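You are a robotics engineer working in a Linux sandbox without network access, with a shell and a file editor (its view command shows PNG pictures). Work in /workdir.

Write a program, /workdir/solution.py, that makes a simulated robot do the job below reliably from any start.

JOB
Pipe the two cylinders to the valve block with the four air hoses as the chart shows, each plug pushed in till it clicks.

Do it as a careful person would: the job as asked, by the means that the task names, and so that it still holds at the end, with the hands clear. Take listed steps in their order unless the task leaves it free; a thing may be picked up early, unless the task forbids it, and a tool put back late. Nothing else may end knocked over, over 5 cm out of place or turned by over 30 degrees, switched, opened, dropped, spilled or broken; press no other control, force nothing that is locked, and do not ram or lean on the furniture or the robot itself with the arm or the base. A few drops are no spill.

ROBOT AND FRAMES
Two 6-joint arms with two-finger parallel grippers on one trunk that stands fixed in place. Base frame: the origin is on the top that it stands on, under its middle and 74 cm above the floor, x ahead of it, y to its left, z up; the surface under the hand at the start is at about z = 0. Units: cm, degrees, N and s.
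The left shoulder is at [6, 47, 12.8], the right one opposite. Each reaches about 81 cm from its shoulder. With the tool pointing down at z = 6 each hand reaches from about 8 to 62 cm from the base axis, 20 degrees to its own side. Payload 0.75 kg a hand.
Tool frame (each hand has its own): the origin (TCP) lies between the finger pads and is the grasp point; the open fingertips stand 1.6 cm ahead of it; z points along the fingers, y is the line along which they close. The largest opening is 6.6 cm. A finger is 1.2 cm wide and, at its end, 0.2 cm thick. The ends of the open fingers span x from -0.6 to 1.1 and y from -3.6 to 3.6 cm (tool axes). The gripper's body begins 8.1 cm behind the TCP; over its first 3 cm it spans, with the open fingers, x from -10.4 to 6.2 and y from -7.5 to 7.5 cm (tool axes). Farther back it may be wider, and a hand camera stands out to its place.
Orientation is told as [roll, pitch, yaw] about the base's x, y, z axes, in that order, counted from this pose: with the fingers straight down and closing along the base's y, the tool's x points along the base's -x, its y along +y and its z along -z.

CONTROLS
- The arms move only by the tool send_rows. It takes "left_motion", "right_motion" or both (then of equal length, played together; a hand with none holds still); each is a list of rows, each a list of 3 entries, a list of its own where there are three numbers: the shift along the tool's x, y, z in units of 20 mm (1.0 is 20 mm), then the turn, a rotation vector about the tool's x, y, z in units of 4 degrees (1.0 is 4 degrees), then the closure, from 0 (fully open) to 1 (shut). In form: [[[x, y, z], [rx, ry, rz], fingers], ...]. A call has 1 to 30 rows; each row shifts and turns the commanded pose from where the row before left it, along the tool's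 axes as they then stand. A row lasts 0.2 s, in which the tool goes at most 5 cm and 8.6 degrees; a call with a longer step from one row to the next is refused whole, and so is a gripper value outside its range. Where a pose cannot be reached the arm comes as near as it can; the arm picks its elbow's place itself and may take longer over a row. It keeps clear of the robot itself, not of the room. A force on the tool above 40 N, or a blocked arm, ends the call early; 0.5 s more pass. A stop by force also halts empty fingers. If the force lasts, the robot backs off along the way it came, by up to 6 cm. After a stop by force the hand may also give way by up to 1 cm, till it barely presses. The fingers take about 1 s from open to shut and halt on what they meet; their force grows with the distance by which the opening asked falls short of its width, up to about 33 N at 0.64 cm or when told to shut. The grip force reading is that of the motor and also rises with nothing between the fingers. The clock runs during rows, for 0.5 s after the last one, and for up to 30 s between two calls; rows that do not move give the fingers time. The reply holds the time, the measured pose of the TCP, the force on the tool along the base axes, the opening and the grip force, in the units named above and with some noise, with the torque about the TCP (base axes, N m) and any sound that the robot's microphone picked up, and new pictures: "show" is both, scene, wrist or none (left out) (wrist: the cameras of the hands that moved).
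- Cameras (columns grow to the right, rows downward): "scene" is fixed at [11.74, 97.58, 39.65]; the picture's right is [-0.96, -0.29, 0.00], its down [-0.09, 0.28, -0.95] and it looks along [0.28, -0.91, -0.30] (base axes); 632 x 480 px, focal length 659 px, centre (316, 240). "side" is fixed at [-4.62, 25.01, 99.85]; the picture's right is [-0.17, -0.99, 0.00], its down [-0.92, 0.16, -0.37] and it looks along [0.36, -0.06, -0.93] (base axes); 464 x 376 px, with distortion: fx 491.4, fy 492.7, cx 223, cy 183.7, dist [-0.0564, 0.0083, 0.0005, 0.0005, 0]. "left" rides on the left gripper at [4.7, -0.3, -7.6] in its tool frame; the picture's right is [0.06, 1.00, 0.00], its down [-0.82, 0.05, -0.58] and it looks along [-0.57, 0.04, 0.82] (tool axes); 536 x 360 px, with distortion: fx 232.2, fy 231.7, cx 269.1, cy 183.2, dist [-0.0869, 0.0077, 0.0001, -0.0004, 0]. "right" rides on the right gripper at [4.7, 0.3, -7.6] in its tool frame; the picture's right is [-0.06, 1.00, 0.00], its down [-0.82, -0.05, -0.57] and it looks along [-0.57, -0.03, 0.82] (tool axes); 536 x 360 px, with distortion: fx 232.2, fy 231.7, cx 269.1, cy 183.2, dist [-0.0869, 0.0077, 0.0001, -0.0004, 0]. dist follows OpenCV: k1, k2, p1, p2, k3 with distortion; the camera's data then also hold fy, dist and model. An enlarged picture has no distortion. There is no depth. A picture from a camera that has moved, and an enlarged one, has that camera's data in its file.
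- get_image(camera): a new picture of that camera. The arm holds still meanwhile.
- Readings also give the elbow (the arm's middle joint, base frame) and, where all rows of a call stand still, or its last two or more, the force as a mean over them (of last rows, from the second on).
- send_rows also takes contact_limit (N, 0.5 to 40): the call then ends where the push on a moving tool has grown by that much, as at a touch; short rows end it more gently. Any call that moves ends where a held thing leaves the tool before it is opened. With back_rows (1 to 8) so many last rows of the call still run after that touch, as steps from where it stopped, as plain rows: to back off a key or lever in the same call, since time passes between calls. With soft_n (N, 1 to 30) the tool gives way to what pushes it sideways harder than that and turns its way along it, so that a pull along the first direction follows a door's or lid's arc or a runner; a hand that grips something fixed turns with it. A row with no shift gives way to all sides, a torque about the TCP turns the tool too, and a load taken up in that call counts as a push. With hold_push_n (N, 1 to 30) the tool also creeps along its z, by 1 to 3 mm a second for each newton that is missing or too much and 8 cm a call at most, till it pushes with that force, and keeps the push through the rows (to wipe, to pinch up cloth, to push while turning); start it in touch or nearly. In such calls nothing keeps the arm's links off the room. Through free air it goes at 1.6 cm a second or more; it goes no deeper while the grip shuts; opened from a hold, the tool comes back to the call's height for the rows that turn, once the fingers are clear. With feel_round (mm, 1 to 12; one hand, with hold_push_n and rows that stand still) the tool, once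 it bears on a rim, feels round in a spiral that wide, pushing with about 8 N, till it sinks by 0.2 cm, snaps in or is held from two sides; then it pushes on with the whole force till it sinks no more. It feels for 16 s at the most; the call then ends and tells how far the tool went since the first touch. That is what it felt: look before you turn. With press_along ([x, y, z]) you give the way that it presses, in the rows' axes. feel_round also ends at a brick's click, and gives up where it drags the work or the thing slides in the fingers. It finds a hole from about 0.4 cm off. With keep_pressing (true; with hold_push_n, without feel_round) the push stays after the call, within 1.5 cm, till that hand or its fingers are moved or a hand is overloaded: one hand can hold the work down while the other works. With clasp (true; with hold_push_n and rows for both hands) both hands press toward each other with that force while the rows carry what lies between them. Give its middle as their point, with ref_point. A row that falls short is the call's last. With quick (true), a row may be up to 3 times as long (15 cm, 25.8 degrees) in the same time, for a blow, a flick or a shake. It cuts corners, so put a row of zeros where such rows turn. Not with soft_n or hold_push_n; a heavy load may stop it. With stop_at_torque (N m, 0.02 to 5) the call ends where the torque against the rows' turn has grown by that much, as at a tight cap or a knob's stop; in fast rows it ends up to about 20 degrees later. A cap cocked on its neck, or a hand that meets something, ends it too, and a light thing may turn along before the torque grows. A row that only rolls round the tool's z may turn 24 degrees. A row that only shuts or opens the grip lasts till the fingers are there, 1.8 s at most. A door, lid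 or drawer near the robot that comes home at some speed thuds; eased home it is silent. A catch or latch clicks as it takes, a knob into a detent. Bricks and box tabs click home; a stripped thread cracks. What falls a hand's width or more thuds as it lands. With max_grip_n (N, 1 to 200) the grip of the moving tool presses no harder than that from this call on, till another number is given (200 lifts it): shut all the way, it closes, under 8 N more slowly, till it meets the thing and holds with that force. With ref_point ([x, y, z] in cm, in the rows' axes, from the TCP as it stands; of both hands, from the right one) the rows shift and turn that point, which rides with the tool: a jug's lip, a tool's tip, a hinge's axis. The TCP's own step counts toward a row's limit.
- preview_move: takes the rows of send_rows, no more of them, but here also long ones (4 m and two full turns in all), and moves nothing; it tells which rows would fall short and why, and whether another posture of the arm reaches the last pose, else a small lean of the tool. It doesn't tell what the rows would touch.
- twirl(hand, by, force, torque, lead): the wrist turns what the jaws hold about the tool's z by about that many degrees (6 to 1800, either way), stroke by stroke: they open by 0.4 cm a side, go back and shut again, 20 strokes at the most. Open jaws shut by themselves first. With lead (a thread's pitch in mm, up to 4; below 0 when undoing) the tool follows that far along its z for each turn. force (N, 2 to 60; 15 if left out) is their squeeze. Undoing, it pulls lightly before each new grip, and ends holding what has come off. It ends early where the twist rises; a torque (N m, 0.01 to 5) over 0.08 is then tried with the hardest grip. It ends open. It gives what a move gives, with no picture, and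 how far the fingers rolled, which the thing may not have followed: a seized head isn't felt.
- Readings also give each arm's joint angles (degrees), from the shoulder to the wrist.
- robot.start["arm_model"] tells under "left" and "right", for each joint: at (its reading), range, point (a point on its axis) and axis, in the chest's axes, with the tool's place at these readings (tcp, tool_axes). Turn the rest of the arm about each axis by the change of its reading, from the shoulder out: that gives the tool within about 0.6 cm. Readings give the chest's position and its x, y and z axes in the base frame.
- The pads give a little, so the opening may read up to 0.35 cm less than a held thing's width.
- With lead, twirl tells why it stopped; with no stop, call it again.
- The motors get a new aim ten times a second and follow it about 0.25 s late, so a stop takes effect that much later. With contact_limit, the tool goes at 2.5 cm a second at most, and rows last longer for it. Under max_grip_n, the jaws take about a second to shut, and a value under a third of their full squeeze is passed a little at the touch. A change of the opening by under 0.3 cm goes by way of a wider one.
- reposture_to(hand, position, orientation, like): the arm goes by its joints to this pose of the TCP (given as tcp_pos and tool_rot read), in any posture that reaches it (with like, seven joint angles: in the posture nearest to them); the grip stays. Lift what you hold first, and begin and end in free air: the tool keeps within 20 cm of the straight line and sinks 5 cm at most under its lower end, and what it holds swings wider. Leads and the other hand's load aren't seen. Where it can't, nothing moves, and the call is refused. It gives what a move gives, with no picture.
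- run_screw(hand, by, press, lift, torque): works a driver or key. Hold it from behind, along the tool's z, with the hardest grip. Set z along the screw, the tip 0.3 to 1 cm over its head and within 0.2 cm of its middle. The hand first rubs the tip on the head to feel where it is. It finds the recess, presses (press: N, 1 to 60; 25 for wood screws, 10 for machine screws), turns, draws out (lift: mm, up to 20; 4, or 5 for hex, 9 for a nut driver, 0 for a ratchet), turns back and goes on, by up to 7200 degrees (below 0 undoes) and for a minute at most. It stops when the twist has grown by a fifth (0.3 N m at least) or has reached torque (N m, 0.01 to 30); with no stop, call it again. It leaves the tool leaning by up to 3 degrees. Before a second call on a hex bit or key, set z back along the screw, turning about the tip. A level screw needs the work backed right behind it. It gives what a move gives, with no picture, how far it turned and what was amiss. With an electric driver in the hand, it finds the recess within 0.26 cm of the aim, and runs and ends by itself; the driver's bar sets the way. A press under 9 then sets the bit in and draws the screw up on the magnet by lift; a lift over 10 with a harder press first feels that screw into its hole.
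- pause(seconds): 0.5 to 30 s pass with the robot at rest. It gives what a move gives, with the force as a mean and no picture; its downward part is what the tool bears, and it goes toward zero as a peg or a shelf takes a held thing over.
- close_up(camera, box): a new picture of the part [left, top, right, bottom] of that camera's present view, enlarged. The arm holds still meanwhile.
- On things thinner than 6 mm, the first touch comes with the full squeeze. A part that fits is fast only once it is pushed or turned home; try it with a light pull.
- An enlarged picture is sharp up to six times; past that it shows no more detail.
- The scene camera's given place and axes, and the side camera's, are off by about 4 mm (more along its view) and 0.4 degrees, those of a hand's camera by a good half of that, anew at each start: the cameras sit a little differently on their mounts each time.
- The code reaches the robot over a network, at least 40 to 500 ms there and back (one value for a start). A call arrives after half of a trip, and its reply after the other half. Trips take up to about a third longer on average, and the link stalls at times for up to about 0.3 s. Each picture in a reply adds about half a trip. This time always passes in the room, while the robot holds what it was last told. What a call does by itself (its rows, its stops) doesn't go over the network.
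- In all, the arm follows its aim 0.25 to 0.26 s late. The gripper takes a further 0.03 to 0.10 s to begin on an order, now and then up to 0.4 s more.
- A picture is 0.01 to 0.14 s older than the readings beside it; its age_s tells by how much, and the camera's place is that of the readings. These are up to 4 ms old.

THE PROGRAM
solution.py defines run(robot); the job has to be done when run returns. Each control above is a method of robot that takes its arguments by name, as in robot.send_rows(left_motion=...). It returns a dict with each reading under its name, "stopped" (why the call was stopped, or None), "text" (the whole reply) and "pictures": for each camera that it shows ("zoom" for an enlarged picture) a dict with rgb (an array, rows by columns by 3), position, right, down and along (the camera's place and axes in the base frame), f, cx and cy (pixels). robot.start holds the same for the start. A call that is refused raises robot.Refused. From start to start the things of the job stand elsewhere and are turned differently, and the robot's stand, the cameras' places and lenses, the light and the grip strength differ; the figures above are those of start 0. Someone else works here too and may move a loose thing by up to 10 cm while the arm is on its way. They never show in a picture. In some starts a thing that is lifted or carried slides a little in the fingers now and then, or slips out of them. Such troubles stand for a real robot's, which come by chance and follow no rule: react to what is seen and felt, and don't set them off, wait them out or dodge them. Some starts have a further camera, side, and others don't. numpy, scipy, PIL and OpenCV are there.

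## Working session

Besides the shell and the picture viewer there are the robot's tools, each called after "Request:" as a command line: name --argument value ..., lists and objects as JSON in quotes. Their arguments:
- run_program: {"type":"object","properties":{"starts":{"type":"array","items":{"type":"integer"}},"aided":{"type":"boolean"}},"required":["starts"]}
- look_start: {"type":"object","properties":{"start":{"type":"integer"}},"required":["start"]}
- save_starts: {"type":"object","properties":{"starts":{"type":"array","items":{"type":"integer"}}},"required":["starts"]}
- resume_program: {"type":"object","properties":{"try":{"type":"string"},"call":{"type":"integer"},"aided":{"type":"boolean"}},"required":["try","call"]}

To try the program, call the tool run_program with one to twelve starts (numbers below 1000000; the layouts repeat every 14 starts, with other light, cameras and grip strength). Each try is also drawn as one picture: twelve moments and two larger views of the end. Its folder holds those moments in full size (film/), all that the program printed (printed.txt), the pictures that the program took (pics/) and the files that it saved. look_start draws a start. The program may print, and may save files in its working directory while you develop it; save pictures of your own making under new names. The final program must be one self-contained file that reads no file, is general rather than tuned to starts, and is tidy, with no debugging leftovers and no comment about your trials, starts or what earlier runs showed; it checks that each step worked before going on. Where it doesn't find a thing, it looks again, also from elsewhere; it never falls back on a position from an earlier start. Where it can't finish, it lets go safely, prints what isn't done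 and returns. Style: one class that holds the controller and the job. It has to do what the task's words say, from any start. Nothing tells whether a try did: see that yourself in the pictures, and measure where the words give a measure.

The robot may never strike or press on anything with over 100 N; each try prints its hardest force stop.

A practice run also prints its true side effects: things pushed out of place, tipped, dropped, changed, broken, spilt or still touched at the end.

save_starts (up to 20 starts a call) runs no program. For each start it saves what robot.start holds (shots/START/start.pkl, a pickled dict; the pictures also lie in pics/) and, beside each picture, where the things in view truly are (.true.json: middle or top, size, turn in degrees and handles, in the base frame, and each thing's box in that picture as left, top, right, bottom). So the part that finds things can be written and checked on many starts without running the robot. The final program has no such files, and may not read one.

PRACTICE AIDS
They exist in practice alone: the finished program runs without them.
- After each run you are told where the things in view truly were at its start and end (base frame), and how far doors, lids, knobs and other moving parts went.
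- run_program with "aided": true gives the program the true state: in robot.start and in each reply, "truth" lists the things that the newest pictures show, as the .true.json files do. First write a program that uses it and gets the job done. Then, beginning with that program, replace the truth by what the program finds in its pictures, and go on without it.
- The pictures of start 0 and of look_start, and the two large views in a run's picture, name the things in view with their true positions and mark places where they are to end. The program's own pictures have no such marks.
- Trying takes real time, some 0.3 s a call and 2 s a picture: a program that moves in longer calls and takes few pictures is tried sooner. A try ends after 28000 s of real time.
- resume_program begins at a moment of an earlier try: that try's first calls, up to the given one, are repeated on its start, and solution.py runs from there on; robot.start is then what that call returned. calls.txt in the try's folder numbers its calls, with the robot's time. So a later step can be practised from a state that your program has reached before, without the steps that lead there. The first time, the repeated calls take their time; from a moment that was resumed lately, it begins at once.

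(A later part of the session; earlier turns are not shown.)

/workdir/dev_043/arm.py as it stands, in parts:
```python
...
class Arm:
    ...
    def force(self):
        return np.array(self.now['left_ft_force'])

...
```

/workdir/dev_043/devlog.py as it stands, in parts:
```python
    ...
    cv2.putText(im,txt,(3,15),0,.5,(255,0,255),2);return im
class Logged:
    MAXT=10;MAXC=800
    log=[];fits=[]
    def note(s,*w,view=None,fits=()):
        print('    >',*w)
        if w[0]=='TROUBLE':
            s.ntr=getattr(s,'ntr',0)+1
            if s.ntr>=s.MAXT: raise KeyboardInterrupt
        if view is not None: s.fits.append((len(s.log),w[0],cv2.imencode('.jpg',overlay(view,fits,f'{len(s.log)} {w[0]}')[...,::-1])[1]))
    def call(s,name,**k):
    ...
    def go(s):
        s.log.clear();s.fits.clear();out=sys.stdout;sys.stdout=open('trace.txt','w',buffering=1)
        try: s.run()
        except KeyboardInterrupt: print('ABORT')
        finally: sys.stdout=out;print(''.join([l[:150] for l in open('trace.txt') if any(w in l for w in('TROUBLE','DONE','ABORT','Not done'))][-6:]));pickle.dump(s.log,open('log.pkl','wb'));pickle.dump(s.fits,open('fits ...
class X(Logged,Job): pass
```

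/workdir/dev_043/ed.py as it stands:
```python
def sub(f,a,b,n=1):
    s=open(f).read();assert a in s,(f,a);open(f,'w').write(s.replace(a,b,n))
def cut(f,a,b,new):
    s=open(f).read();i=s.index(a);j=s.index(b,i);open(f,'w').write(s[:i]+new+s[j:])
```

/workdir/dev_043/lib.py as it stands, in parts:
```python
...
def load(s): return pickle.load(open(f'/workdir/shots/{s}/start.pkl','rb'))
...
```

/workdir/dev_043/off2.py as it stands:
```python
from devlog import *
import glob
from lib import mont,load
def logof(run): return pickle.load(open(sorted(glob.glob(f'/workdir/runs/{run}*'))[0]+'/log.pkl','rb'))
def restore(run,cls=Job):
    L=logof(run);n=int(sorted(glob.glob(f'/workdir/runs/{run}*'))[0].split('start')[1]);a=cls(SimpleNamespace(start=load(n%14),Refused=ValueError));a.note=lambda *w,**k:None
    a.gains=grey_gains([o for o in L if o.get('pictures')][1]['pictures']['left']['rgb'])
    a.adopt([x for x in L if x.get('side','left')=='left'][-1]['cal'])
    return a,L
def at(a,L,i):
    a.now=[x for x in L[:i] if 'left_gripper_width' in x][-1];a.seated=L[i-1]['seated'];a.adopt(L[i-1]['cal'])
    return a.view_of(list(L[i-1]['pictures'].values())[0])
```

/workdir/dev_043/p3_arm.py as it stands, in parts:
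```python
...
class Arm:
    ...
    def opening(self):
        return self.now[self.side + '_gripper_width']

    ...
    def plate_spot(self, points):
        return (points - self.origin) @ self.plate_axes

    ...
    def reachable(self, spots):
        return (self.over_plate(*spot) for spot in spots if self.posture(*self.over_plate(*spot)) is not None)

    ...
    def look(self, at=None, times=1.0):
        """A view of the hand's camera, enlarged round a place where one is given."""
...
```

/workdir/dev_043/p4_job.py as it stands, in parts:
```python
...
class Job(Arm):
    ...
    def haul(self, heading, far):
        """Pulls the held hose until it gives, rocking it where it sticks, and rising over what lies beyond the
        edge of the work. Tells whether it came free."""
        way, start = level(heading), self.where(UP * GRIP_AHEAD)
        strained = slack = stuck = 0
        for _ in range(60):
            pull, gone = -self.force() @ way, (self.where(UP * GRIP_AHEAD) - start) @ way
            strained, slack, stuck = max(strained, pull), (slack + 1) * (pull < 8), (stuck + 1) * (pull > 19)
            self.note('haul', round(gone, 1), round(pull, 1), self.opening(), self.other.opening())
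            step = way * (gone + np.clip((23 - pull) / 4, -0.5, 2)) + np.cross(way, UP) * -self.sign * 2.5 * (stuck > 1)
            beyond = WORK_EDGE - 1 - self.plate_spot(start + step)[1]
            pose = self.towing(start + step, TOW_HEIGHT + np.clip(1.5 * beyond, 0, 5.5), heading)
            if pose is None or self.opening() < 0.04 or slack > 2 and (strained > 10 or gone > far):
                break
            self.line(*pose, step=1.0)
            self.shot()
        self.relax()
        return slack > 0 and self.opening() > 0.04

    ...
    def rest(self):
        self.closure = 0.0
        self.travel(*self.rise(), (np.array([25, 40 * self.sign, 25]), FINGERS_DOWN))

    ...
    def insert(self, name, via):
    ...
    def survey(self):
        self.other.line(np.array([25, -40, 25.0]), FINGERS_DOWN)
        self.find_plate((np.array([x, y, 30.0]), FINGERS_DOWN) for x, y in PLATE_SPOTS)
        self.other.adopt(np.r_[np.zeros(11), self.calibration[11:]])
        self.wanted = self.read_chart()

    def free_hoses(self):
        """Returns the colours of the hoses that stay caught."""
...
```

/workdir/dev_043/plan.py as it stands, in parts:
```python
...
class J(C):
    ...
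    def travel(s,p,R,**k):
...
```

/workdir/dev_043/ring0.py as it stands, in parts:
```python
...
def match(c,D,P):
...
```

```bash
cd /workdir; ls; ls runs/044_start108 runs/043_start108 runs/042_start61; ls runs/044_start108/pics 2>&1 | head; cat solution.py | head; cat runs/044_start108/calls.txt | tail -30; ls -la runs/042_start*/log.pkl; ls shots | head -20; ls shots/0
```

```text
dev
dev_016
dev_024
dev_028
dev_033
dev_035
dev_036
dev_038
dev_040
dev_042
dev_043
pics
runs
shots
solution.py
solution_043.py
start0
v
runs/042_start61:
calls.txt
film.png
fits.pkl
printed.txt
solution.py
trace.txt

runs/043_start108:
calls.txt
film.png
printed.txt
solution.py

runs/044_start108:
calls.txt
film.png
printed.txt
solution.py
ls: cannot access 'runs/044_start108/pics': No such file or directory
def run(robot):
    print(robot.start['text'][:1500])
    for c in ('scene','right','left','side'):
        try: robot.get_image(camera=c)
        except Exception as e: print(c,e)
52 88.6 s send_rows
53 89.8 s send_rows
54 90.6 s send_rows
55 91.9 s send_rows
56 93.3 s send_rows
57 94.9 s send_rows
58 95.9 s send_rows
59 97.1 s send_rows
60 98.1 s send_rows
61 99.2 s send_rows
62 100.4 s send_rows
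63 101.4 s send_rows
64 102.6 s send_rows
65 103.6 s send_rows
66 105.1 s send_rows
67 106.1 s send_rows
68 107.5 s send_rows
69 108.7 s send_rows
70 109.8 s send_rows
71 111.1 s send_rows
72 112.1 s send_rows
73 113.9 s send_rows
74 115.6 s send_rows
75 117.7 s send_rows
76 119.4 s send_rows
77 124.3 s send_rows
78 124.5 s get_image
79 124.9 s get_image
80 125.3 s get_image
81 125.7 s get_image
0
1
10
11
12
13
14
15
16
17
18
19
2
3
4
5
6
7
8
9
pics
start.pklls: cannot access 'runs/042_start*/log.pkl': No such file or directory
```

```bash
cd /workdir; cp solution.py dev/probe.py; cp solution_043.py solution.py; cat runs/044_start108/printed.txt | tail -5; cat dev/dry.py dev/lib.py | head -70
```

```text
right_elbow: [-1.87, -51.46, 41.98]
right joints allow a turn about the tool's z of: [150.0, -190.0]
chest position: [-0.01, 0.01, 12.8]
chest axes: [[1.0, 0.0, 0.0], [0.0, 1.0, 0.0], [0.0, 0.0, 1.0]]
stops so far: 2
# kinematic stand-in built on a logged moment
from off2 import *
class Dry:
    class Refused(Exception): pass
    def __init__(s,start,o): s.start=start;s.o=dict(o);s.pic=list(o['pictures'].values())[0];s.width=.28;s.o['stopped']=None;s.o['text']='heard: snap'
    def send_rows(s,**k):
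        o=s.o=dict(s.o);o['pictures']={}
        for h in('left','right'):
            p=np.array(o[h+'_tcp_pos']);R=Rotation.from_euler('xyz',o[h+'_tool_rot'],degrees=True).as_matrix()@FINGERS_DOWN
            for d,r,g in k.get(h+'_motion',[]):
                m=3 if k.get('quick') else 1
                assert np.linalg.norm(d)<=2.5*m and np.linalg.norm(r)<=2.15*m,(d,r)
                p=p+R@d*2;R=R@turn(r,4);o['time']=round(o['time']+.2,1);o[h+'_gripper_width']=s.width if g==1 else round(6.6*(1-g),2)
            o[h+'_tcp_pos']=p.tolist();o[h+'_tool_rot']=Rotation.from_matrix(R@FINGERS_DOWN).as_euler('xyz',degrees=True).tolist()
        return o
    def get_image(s,camera): return dict(s.o,pictures={camera:s.pic})
    def close_up(s,camera,box): return dict(s.o,pictures={'zoom':s.pic})
def dry(run,i,cls=X):
    b,L=restore(run);r=Dry(b.robot.start,L[i-1]);a=cls(r);a.gains=b.gains;a.adopt(L[i-1]['cal']);a.chart=L[i-1]['chart'];a.now=[x for x in L[:i] if 'left_tcp_pos' in x][-1];r.o.update({k:v for k,v in a.now.items() if k.startswith(('left_','right_','time'))});r.o['truth']=[]
    return a
import numpy as np, cv2, pickle, json, glob
from scipy.spatial.transform import Rotation as Rot
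from scipy.optimize import least_squares
np.set_printoptions(precision=2,suppress=True,linewidth=160)
R0=np.diag([-1.,1,-1])
def rmat(rpy): return Rot.from_euler('xyz',rpy,degrees=True).as_matrix()@R0
def rpy(R): return Rot.from_matrix(R@R0).as_euler('xyz',degrees=True)
def rv(v): return Rot.from_rotvec(v).as_matrix()
def unit(v): v=np.asarray(v,float); return v/np.linalg.norm(v)
class Cam:
    def __init__(s,p):
        s.rgb=p.get('rgb'); s.t=np.array(p['position'],float)
        M=np.array([p['right'],p['down'],p['along']],float).T
        u,_,vt=np.linalg.svd(M); s.R=u@vt
        s.f=np.array([p['f'],p.get('fy',p['f'])]); s.c=np.array([p['cx'],p['cy']],float)
        s.d=np.array(p.get('dist',[0]*5),float)
    def dist(s,n):
        x,y=n[...,0],n[...,1]; r=x*x+y*y; k1,k2,p1,p2,k3=s.d
        g=1+r*(k1+r*(k2+r*k3))
        return np.stack([x*g+2*p1*x*y+p2*(r+2*x*x),y*g+p1*(r+2*y*y)+2*p2*x*y],-1)
    def proj(s,P,R=None,t=None):
        q=(np.asarray(P,float)-(s.t if t is None else t))@(s.R if R is None else R)
        return s.dist(q[...,:2]/q[...,2:])*s.f+s.c
    def ray(s,uv):
        m=(np.asarray(uv,float)-s.c)/s.f; n=m.copy()
        for _ in range(15): n=n+(m-s.dist(n))
        d=np.concatenate([n,np.ones(n.shape[:-1]+(1,))],-1)@s.R.T
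        return d/np.linalg.norm(d,axis=-1,keepdims=True)
    def onz(s,uv,z):
        d=s.ray(uv); return s.t+d*((z-s.t[2])/d[...,2:])
def loadpic(path):
    p=json.load(open(path+'.json')); p['rgb']=cv2.imread(path+'.png')[:,:,::-1].copy(); return p
def load(s): return pickle.load(open(f'/workdir/shots/{s}/start.pkl','rb'))
def mont(ims,cols,path):
    h=max(i.shape[0] for i in ims); w=max(i.shape[1] for i in ims)
    rows=(len(ims)+cols-1)//cols
    M=np.zeros((rows*h,cols*w,3),np.uint8)
    for k,i in enumerate(ims):
        if i.ndim==2: i=np.dstack([i]*3)
        M[k//cols*h:k//cols*h+i.shape[0],k%cols*w:k%cols*w+i.shape[1]]=i
    cv2.imwrite(path,M[:,:,::-1])
def ortho(c,z,x0=10,x1=60,y0=-25,y1=55,s=8):
    X,Y=np.meshgrid(np.arange(x1,x0,-1/s),np.arange(y1,y0,-1/s),indexing='ij')
    uv=c.proj(np.stack([X,Y,np.full_like(X,z)],-1)).astype(np.float32)
    return cv2.remap(c.rgb,uv[...,0],uv[...,1],cv2.INTER_LINEAR)
```

View /workdir/runs/044_start108/film.png

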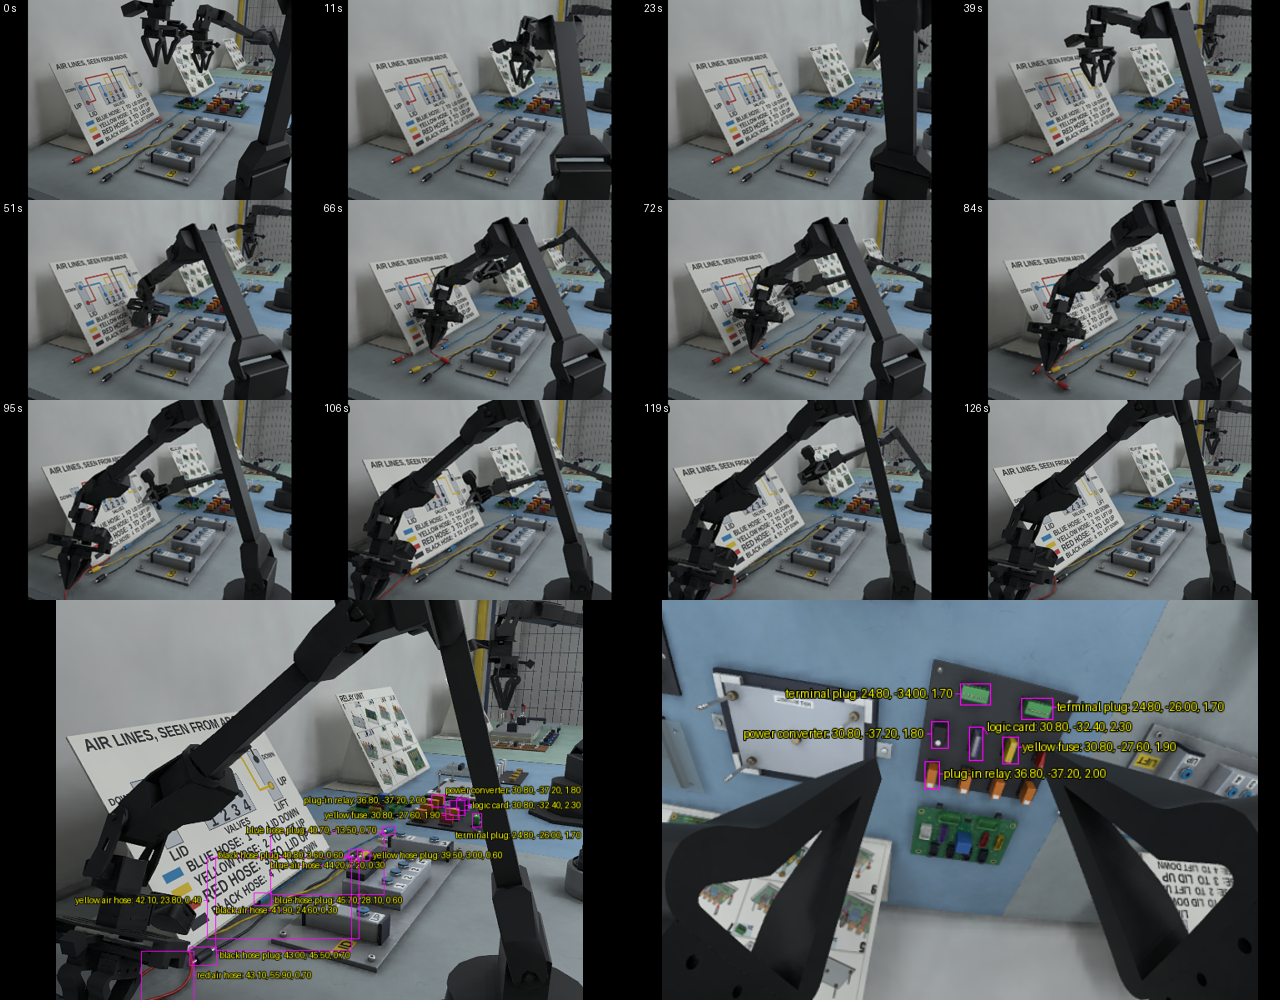

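```bash
cd /workdir/runs; cat > /workdir/dev/hauls.py <<'E'
import sys,glob,re
for pre in sys.argv[1:]:
  for f in sorted(glob.glob(f'/workdir/runs/{pre}*/trace.txt')):
    t=open(f).read()
    if '> haul' not in t: continue
    n=int(f.split('start')[1].split('/')[0]);print('==',f.split('/')[3],'layout',n%14)
    row=[]
    for l in t.split('\n'):
        if l.startswith('    > haul'):
            w=l.split();row.append(f'{float(w[2]):.0f}:{float(w[3]):.0f}')
        elif re.match(r'    > (catch|hold|TROUBLE|edge)',l) or 'leave_chart' in l:
            if row: print('   ',' '.join(row));row=[]
            if 'leave_chart' not in l: print(l[:110])
        if 'RESULT' in l: break
E
python /workdir/dev/hauls.py 038 039 040 041 042
```

```text
== 039_start24 layout 10
    > edge red 1.2 2.0124741792243053 26.102913711669768
    > catch 1.1 [-0.16  7.44  0.3 ]
    > hold [22.85 -8.32  0.3 ] [ 0.03 -1.   -0.  ] 1.9680000000000002
    0:-0 2:4 3:7 4:11 6:12 7:14 8:15 10:16 11:19 12:18 13:17 15:18 15:19 16:20 17:19 19:13 20:22 20:18 22:20 22:21 24:16 25:13 26:22 27:21 29:15 30:18 31:19 37:-4 39:1 41:-0
== 039_start25 layout 11
    > edge red 1.18 1.9228116382405134 27.148910004105858
    > catch 1.13 [-0.16  9.68  0.3 ]
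    > hold [22.74 -6.02  0.3 ] [ 0.01 -1.    0.  ] 1.9680000000000002
    0:0 2:4 4:6 5:10 6:13 7:14 9:18 10:18 11:20 11:20 13:20 13:19 14:18 16:11 17:20 17:20 18:20 20:18 21:17 21:21 22:21 23:21 23:19 24:20 29:-0 31:0 33:1
== 039_start28 layout 0
    > edge red 1.19 3.26859151800064 27.17827120758363
    > catch 1.16 [-0.16  5.28  0.3 ]
    > hold [ 23.5  -10.23   0.3 ] [-0.03 -1.    0.  ] 2.768472136111715
    0:1 2:5 4:5 5:10 5:16 7:18 8:18 9:20 10:20 11:19 12:21 12:20 13:22 13:21 14:20 14:21 15:20 15:22 16:20 16:22 17:20 18:20 19:21 19:21 20:20 20:21 21:19 22:18 23:20 24:20 24:22 25:19 26:18 31:-0 33:-1 35:0
== 039_start32 layout 4
    > edge red 1.21 2.3920052204594566 27.00240061094547
    > catch 1.11 [-0.16  8.64  0.3 ]
    > hold [22.53 -6.9   0.3 ] [ 0.03 -1.    0.  ] 1.7153188453090156
    0:-0 2:5 3:7 4:14 5:15 7:17 8:19 9:19 10:19 11:20 11:20 12:21 13:21 13:22 14:20 15:20 16:14 17:17 18:21 19:19 20:22 20:21 21:21 21:23 22:19 22:23 22:20 23:22 23:21 24:22 24:20 24:24 25:19 30:-1 32:0 34:1
== 040_start25 layout 11
    > edge red 1.17 1.8014638541505634 27.1380495055011
    > catch 1.15 [-0.16  9.6   0.3 ]
    > hold [22.69 -5.89  0.3 ] [-0.02 -1.    0.  ] 1.9680000000000002
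    0:-0 2:4 4:6 4:10 6:14 7:15 8:18 9:20 10:20 12:14 13:15 14:22 15:17 16:21 17:20 19:16 20:16 21:20 22:20 23:20 24:20 25:19 25:21 25:22 26:22 30:-1 32:2 34:2
== 040_start28 layout 0
    > edge red 1.18 3.337555293669784 27.25616166732653
    > catch 1.14 [-0.16  5.44  0.3 ]
    > hold [ 23.49 -10.13   0.3 ] [-0.03 -1.    0.  ] 2.1394353213862
    0:-1 2:5 4:6 4:12 5:16 6:17 8:20 8:19 10:21 10:20 11:17 12:18 13:21 14:20 15:20 16:20 16:20 17:22 18:18 19:16 20:22 20:17 21:23 22:17 22:23 23:18 24:22 24:20 26:20 27:17 28:17 33:-0 35:0 37:1
    > TROUBLE stopped in row 1 (left hand): the held thing left the tool; the commanded pose is now the measur
    > TROUBLE another hose lies between the fingers
== 040_start29 layout 1
== 040_start33 layout 5
    > edge blue 0.8 4.071624150934178 -26.480455641795825
    > catch 1.15 [ -0.16 -19.12   0.3 ]
    > hold [23.92 -3.8   0.3 ] [0.09 1.   0.  ] 3.822
    0:-4 2:11 3:15 4:16 5:20 6:20 7:19 8:17 9:6 11:19 13:7 16:6 18:6
== 041_start42 layout 0
    > edge red 1.2 3.2334321306754643 27.280775728709532
    > catch 1.15 [-0.16  5.6   0.3 ]
    > hold [ 23.46 -10.06   0.3 ] [-0.05 -1.    0.  ] 2.4155879351604916
    0:-0 2:6 4:6 4:13 6:16 7:16 8:18 9:18 10:21 10:22 12:20 12:20 12:22 13:17 14:16 15:24 16:16 17:23 17:17 18:24 19:16 20:23 21:18 22:23 22:18 23:22 24:20 26:15 27:18 32:-4 34:0 36:1
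== 041_start47 layout 5
    > edge blue 0.84 3.8886403923162773 -26.314753317803316
    > catch 1.15 [ -0.16 -18.96   0.3 ]
    > hold [23.93 -3.55  0.3 ] [ 0.08  1.   -0.  ] 3.822
    0:4 2:8 3:16 4:20 5:18 5:20 6:20 7:23 7:20 8:19 9:5 10:20 11:13 16:6 18:6 20:6
== 041_start52 layout 10
    > edge red 1.17 1.9988219676592767 25.943399849862
    > catch 1.07 [-0.16  7.2   0.3 ]
    > hold [22.81 -8.37  0.3 ] [ 0.03 -1.   -0.  ] 1.904443354394184
    0:-1 2:5 4:6 4:11 6:12 7:13 9:14 10:17 11:18 12:18 13:19 14:20 15:19 16:20 16:18 17:20 19:17 20:16 22:16 23:16 25:19 25:21 28:14 30:15 30:17 31:19 32:20 34:16 35:18 36:21 36:22
    > TROUBLE stopped in row 1 (left hand): the arm was blocked; the commanded pose is now the measured one
    > catch 1.11 [-0.16 20.72  0.3 ]
    > hold [19.74 39.39  0.3 ] [-0.49  0.87  0.  ] 1.7741900182337063
    0:-0 2:2 4:1 6:2 8:2 10:1 12:1 14:1
== 042_start46 layout 4
    > edge red 1.21 2.3336008080112287 27.054833532293245
    > catch 1.1 [-0.16  8.56  0.3 ]
    > hold [22.53 -6.91  0.3 ] [ 0.02 -1.    0.  ] 1.518
    0:-0 2:4 4:6 4:10 5:15 7:13 9:18 10:20 10:19 12:19 12:20 13:20 14:20 15:20 15:21 16:21 16:21 17:22 17:21 18:21 18:19 19:21 20:20 20:22 20:19 21:22 22:20 22:22 22:19 28:-1 29:0 31:-0
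== 042_start53 layout 11
    > edge red 1.17 1.7490478617157785 27.06031710173603
    > catch 1.16 [-0.16  9.6   0.3 ]
    > hold [22.7  -5.93  0.3 ] [-0. -1. -0.] 1.9680000000000002
    0:-1 2:3 4:5 5:6 6:14 7:17 8:17 9:18 10:22 11:13 12:21 13:18 14:21 15:18 16:21 18:14 18:21 19:19 20:20 21:20 22:19 23:17 29:0 30:0 32:1
== 042_start61 layout 5
    > edge blue 0.87 4.043391713339439 -26.327769444904142
    > catch 1.13 [ -0.16 -19.12   0.3 ]
    > hold [23.86 -3.91  0.3 ] [ 0.07  1.   -0.  ] 3.822
    0:6 2:14 3:17 4:17 5:17 6:19 8:14 11:6 13:6 15:5
    > TROUBLE stopped in row 3 (left hand): the force on the tool passed its limit at 41 N (the readings are f
    > TROUBLE stopped in row 3 (left hand): the held thing left the tool; the commanded pose is now the measur
    > TROUBLE the plug is out of reach
```

```bash
cd /workdir/dev; cat > /tmp/e3.py <<'E'
from ed import *
sub('p4_job.py',"self.opening(), self.other.opening())\n","self.opening(), self.other.opening(), self.other.plate_spot(self.other.pose()[0]), self.other.force(), self.other.lag)\n")
sub('devlog.py',"pickle.dump(s.log,open('log.pkl','wb'))","pickle.dump([pack(o) for o in s.log],open('log.pkl','wb'))")
sub('devlog.py',"class Logged:","""def pack(o):
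    o=dict(o);o['pictures']={k:dict(p,rgb=cv2.imencode('.jpg',p['rgb'],[cv2.IMWRITE_JPEG_QUALITY,98,cv2.IMWRITE_JPEG_SAMPLING_FACTOR,cv2.IMWRITE_JPEG_SAMPLING_FACTOR_444])[1]) for k,p in (o.get('pictures') or {}).items()};return o
class Logged:""")
sub('off2.py',"def logof(run): return pickle.load(open(sorted(glob.glob(f'/workdir/runs/{run}*'))[0]+'/log.pkl','rb'))","""def logof(run):
    L=pickle.load(open(sorted(glob.glob(f'/workdir/runs/{run}*'))[0]+'/log.pkl','rb'))
    for o in L:
        for p in o['pictures'].values(): p['rgb']=cv2.imdecode(p['rgb'],1)
    return L""")
E
PYTHONPATH=. python /tmp/e3.py; python -c "
import cv2;print(cv2.__version__,cv2.IMWRITE_JPEG_SAMPLING_FACTOR_444)"; cat chartfin.py; cat > exp_free.py <<'E'
from devlog import *
class F(X):
    def run(s):
        s.survey()
        print('stuck',s.free_hoses())
        s.rest();s.call('get_image',camera='scene')
        for pose in s.reachable(SURVEY_POSES[:1]): s.travel(pose);s.look()
        print('DONE')
E
cat > /workdir/solution.py <<'E'
import sys; sys.path.insert(0,'/workdir/dev')
from exp_free import *
def run(robot): F(robot).go()
E
```

```text
4.12.0 1118481
from off2 import *
import os,sys
for pat in sys.argv[1:]:
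  for run in sorted(glob.glob(f'/workdir/runs/{pat}*')):
    name=os.path.basename(run)
    if not os.path.exists(run+'/log.pkl'): continue
    L=logof(name)
    C=[(i,np.r_[t['centre'][:2],t['yaw']]) for i,o in enumerate(L,1) for t in o.get('truth') or [] if t['name']=='air line chart']
    if not C: continue
    H=[o for o in L if o['tag'].startswith('haul') and o['call']=='send_rows']
    d=np.array([c-C[0][1] for _,c in C])
    if H or abs(d).max()>.5: print(name,int(name.split('start')[1])%14,'hauls',len(H),'final',d[-1].round(1),'max',d[abs(d[:,:2]).sum(1).argmax()].round(1),'est',L[-1]['chart'].round(1))
```

```bash
cd /workdir/dev; cat >> exp_free.py <<'E'
    n=[0]
    def shot(s):
        s.n[0]+=1
        if s.n[0]%4==0: s.call('get_image',camera='scene')
E
```

```text
(no output)
```

Request:
run_program --starts '[108,52,66,80,103]' --aided true

```text
start 108: the program ran to its end; ended at 214 s after 138 calls; force stops 0; side effects: none; picture: runs/045_start108/film.png
truly, at the start (base frame, cm): blue air hose middle [47.8, 4.8, 0.3]; blue hose plug middle [48.0, 25.8, 0.6], turned 179.0 degrees; blue hose plug middle [47.9, -16.2, 0.6], turned 0.0 degrees; yellow air hose middle [42.2, 22.7, 0.3]; yellow hose plug middle [47.0, 43.0, 0.6], turned -11.0 degrees; yellow hose plug middle [39.3, 2.1, 0.6], turned -178.0 degrees; red air hose middle [52.8, 20.4, 0.4]; red hose plug middle [55.3, 41.1, 0.7], turned 176.0 degrees; red hose plug middle [50.8, -0.3, 0.7], turned -4.0 degrees; black air hose middle [42.8, 23.5, 0.3]; black hose plug middle [41.9, 44.5, 0.6], turned 180.0 degrees; black hose plug middle [44.3, 2.7, 0.6], turned -4.0 degrees; plug-in relay middle [36.8, -22.8, 2.0], turned -90.0 degrees; red fuse middle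 [30.8, -22.8, 1.9], turned -90.0 degrees; plug-in relay middle [36.8, -27.6, 2.0], turned -90.0 degrees; yellow fuse middle [30.8, -27.6, 1.9], turned -90.0 degrees
truly, at the end (base frame, cm): blue air hose middle [49.5, 6.3, 0.3]; blue hose plug middle [48.2, 27.0, 0.7], turned -4.0 degrees; blue hose plug middle [56.7, -12.8, 0.7], turned -147.0 degrees; yellow air hose middle [42.1, 23.2, 0.4]; yellow hose plug middle [47.0, 43.5, 0.7], turned 163.0 degrees; yellow hose plug middle [39.2, 2.4, 0.7], turned -5.0 degrees; red air hose middle [48.0, 48.0, -0.1]; red hose plug middle [56.8, 44.0, 0.7], turned -50.0 degrees; red hose plug middle [45.1, 58.3, -10.0], turned 105.0 degrees; black air hose middle [41.8, 23.9, 0.3]; black hose plug middle [42.2, 44.9, 0.6], turned -180.0 degrees; black hose plug middle [40.7, 3.0, 0.6], turned -3.0 degrees; terminal plug middle [24.8, -34.0, 1.7], turned -90.0 degrees; power converter middle [30.8, -37.2, 1.8], turned -90.0 degrees; logic card middle [30.8, -32.4, 2.3], turned -90.0 degrees; plug-in relay middle [36.8, -37.2, 2.0], turned -90.0 degrees
    > TROUBLE stopped in row 2 (left hand): the arm was blocked; the commanded pose is now the measured one
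    > TROUBLE the chart could not be held
    > TROUBLE the hose could not be taken
    > TROUBLE the hose could not be taken
DONE

start 52: the program ran to its end; ended at 140 s after 97 calls; force stops 0; side effects: none; picture: runs/045_start52/film.png
truly, at the start (base frame, cm): blue air hose middle [47.8, 4.8, 0.3]; blue hose plug middle [47.9, 25.8, 0.6], turned 179.0 degrees; blue hose plug middle [47.9, -16.2, 0.6], turned 0.0 degrees; yellow air hose middle [42.2, 22.7, 0.3]; yellow hose plug middle [47.0, 43.0, 0.6], turned -11.0 degrees; yellow hose plug middle [39.3, 2.1, 0.6], turned -178.0 degrees; red air hose middle [52.8, 20.4, 0.4]; red hose plug middle [55.3, 41.1, 0.7], turned 176.0 degrees; red hose plug middle [50.8, -0.2, 0.7], turned -4.0 degrees; black air hose middle [42.8, 23.6, 0.3]; black hose plug middle [41.9, 44.5, 0.6], turned 180.0 degrees; black hose plug middle [44.3, 2.7, 0.6], turned -4.0 degrees; red fuse middle [30.8, -22.8, 1.9], turned -90.0 degrees; plug-in relay middle [36.8, -22.8, 2.0], turned -90.0 degrees; terminal plug middle [24.8, -26.0, 1.7], turned -90.0 degrees; yellow fuse middle [30.8, -27.6, 1.9], turned -90.0 degrees
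truly, at the end (base frame, cm): blue air hose middle [49.4, 5.9, 0.3]; blue hose plug middle [48.2, 26.8, 0.7], turned -5.0 degrees; blue hose plug middle [53.4, -14.6, 0.7], turned -164.0 degrees; yellow air hose middle [41.5, 22.7, 0.3]; yellow hose plug middle [45.5, 43.2, 0.7], turned -9.0 degrees; yellow hose plug middle [38.6, 2.1, 0.7], turned 179.0 degrees; red air hose middle [48.2, 17.3, 1.1]; red hose plug middle [49.4, 36.7, 0.7], turned -169.0 degrees; red hose plug middle [42.0, 1.2, 0.7], turned -69.0 degrees; black air hose middle [42.0, 23.8, 0.3]; black hose plug middle [44.0, 44.7, 0.7], turned -9.0 degrees; black hose plug middle [40.2, 2.9, 0.7], turned -8.0 degrees; terminal plug middle [24.8, -34.0, 1.7], turned -90.0 degrees; power converter middle [30.8, -37.2, 1.8], turned -90.0 degrees; logic card middle [30.8, -32.4, 2.3], turned -90.0 degrees; plug-in relay middle [36.8, -37.2, 2.0], turned -90.0 degrees
DONE

start 66: the program ran to its end; ended at 141 s after 95 calls; force stops 0; side effects: none; picture: runs/045_start66/film.png
truly, at the start (base frame, cm): blue air hose middle [47.8, 4.8, 0.3]; blue hose plug middle [47.9, 25.8, 0.6], turned 179.0 degrees; blue hose plug middle [47.9, -16.2, 0.6], turned 0.0 degrees; yellow air hose middle [42.2, 22.7, 0.3]; yellow hose plug middle [47.0, 43.0, 0.6], turned -11.0 degrees; yellow hose plug middle [39.3, 2.1, 0.6], turned -178.0 degrees; red air hose middle [52.8, 20.4, 0.4]; red hose plug middle [55.3, 41.1, 0.7], turned 176.0 degrees; red hose plug middle [50.8, -0.2, 0.7], turned -4.0 degrees; black air hose middle [42.8, 23.6, 0.3]; black hose plug middle [41.9, 44.5, 0.6], turned 180.0 degrees; black hose plug middle [44.3, 2.7, 0.6], turned -4.0 degrees; plug-in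 relay middle [36.8, -22.8, 2.0], turned -90.0 degrees; red fuse middle [30.8, -22.8, 1.9], turned -90.0 degrees; plug-in relay middle [36.8, -27.6, 2.0], turned -90.0 degrees; yellow fuse middle [30.8, -27.6, 1.9], turned -90.0 degrees
truly, at the end (base frame, cm): blue air hose middle [47.9, 6.1, 0.3]; blue hose plug middle [48.5, 27.0, 0.7], turned 174.0 degrees; blue hose plug middle [51.1, -14.3, 0.7], turned 17.0 degrees; yellow air hose middle [41.3, 22.8, 0.4]; yellow hose plug middle [45.6, 43.2, 0.6], turned -11.0 degrees; yellow hose plug middle [39.0, 2.0, 0.7], turned -178.0 degrees; red air hose middle [45.0, 16.5, 0.8]; red hose plug middle [51.2, 33.2, 0.7], turned 146.0 degrees; red hose plug middle [41.8, 6.4, 0.7], turned -130.0 degrees; black air hose middle [41.1, 24.3, 0.3]; black hose plug middle [42.2, 45.2, 0.7], turned -1.0 degrees; black hose plug middle [40.2, 3.4, 0.7], turned -175.0 degrees; terminal plug middle [24.8, -34.0, 1.7], turned -90.0 degrees; power converter middle [30.8, -37.2, 1.8], turned -90.0 degrees; logic card middle [30.8, -32.4, 2.3], turned -90.0 degrees; plug-in relay middle [36.8, -37.2, 2.0], turned -90.0 degrees
DONE

start 80: the program ran to its end; ended at 145 s after 99 calls; force stops 0; side effects: none; picture: runs/045_start80/film.png
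truly, at the start (base frame, cm): blue air hose middle [47.8, 4.8, 0.3]; blue hose plug middle [48.0, 25.8, 0.6], turned 179.0 degrees; blue hose plug middle [47.9, -16.2, 0.6], turned 0.0 degrees; yellow air hose middle [42.2, 22.7, 0.3]; yellow hose plug middle [47.0, 43.0, 0.6], turned -11.0 degrees; yellow hose plug middle [39.3, 2.1, 0.6], turned -178.0 degrees; red air hose middle [52.8, 20.4, 0.4]; red hose plug middle [55.3, 41.1, 0.7], turned 176.0 degrees; red hose plug middle [50.8, -0.3, 0.7], turned -4.0 degrees; black air hose middle [42.8, 23.5, 0.3]; black hose plug middle [41.9, 44.5, 0.6], turned 180.0 degrees; black hose plug middle [44.3, 2.7, 0.6], turned -4.0 degrees; plug-in relay middle [36.8, -37.2, 2.0], turned -90.0 degrees; relay unit chassis middle [35.3, -56.0, 4.1], turned -90.0 degrees; power converter middle [30.8, -37.2, 1.8], turned -90.0 degrees; plug-in relay middle [36.8, -32.4, 2.0], turned -90.0 degrees
truly, at the end (base frame, cm): blue air hose middle [47.1, 5.0, 0.3]; blue hose plug middle [49.0, 25.8, 0.7], turned 169.0 degrees; blue hose plug middle [47.9, -15.9, 0.7], turned 5.0 degrees; yellow air hose middle [41.5, 22.8, 0.4]; yellow hose plug middle [46.3, 43.2, 0.7], turned -15.0 degrees; yellow hose plug middle [38.4, 2.1, 0.6], turned -180.0 degrees; red air hose middle [46.0, 17.6, 1.2]; red hose plug middle [45.8, 35.9, 0.8], turned -162.0 degrees; red hose plug middle [42.0, 6.2, 0.7], turned -114.0 degrees; black air hose middle [41.4, 24.6, 0.3]; black hose plug middle [42.9, 45.5, 0.7], turned -5.0 degrees; black hose plug middle [39.7, 3.8, 0.7], turned -179.0 degrees; terminal plug middle [24.8, -34.0, 1.7], turned -90.0 degrees; power converter middle [30.8, -37.2, 1.8], turned -90.0 degrees; logic card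 middle [30.8, -32.4, 2.3], turned -90.0 degrees; plug-in relay middle [36.8, -37.2, 2.0], turned -90.0 degrees
DONE

start 103: the program ran to its end; ended at 353 s after 175 calls; force stops 0; side effects: none; picture: runs/045_start103/film.png
truly, at the start (base frame, cm): blue air hose middle [47.0, 8.8, 0.4]; blue hose plug middle [42.5, 29.0, 0.6], turned -158.0 degrees; blue hose plug middle [52.3, -11.0, 0.7], turned 14.0 degrees; yellow air hose middle [36.9, 22.0, 0.3]; yellow hose plug middle [37.1, 43.0, 0.6], turned -1.0 degrees; yellow hose plug middle [36.5, 1.0, 0.6], turned 179.0 degrees; red air hose middle [46.2, 20.1, 0.3]; red hose plug middle [45.8, 41.0, 0.6], turned 2.0 degrees; red hose plug middle [46.4, -0.9, 0.6], turned -179.0 degrees; black air hose middle [40.4, 20.5, 0.3]; black hose plug middle [40.6, 41.4, 0.7], turned 179.0 degrees; black hose plug middle [40.1, -0.5, 0.7], turned -1.0 degrees; plug-in relay middle [31.8, -37.2, 2.0], turned -90.0 degrees; relay unit chassis middle [30.3, -56.0, 4.1], turned -90.0 degrees; plug-in relay middle [31.8, -32.4, 2.0], turned -90.0 degrees; power converter middle [25.8, -37.2, 1.8], turned -90.0 degrees
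truly, at the end (base frame, cm): blue air hose middle [47.7, 7.2, 2.3]; blue hose plug middle [47.1, 2.2, 1.1], turned 33.0 degrees; blue hose plug middle [46.2, -2.5, 0.8], turned 124.0 degrees; yellow air hose middle [36.8, 22.0, 0.3]; yellow hose plug middle [37.2, 43.0, 0.7], turned -1.0 degrees; yellow hose plug middle [36.5, 1.0, 0.7], turned -179.0 degrees; red air hose middle [44.0, 6.6, 0.3]; red hose plug middle [45.6, 27.5, 0.7], turned -5.0 degrees; red hose plug middle [42.6, -14.3, 0.7], turned 178.0 degrees; black air hose middle [39.5, 20.3, 0.3]; black hose plug middle [40.6, 41.2, 0.7], turned -2.0 degrees; black hose plug middle [39.8, -0.6, 0.7], turned -174.0 degrees; power converter middle [25.8, -37.2, 1.8], turned -90.0 degrees; logic card middle [25.8, -32.4, 2.3], turned -90.0 degrees; plug-in relay middle [31.8, -37.2, 2.0], turned -90.0 degrees; terminal plug middle [19.8, -34.0, 1.7], turned -90.0 degrees
    > TROUBLE the hose could not be taken
DONE
```

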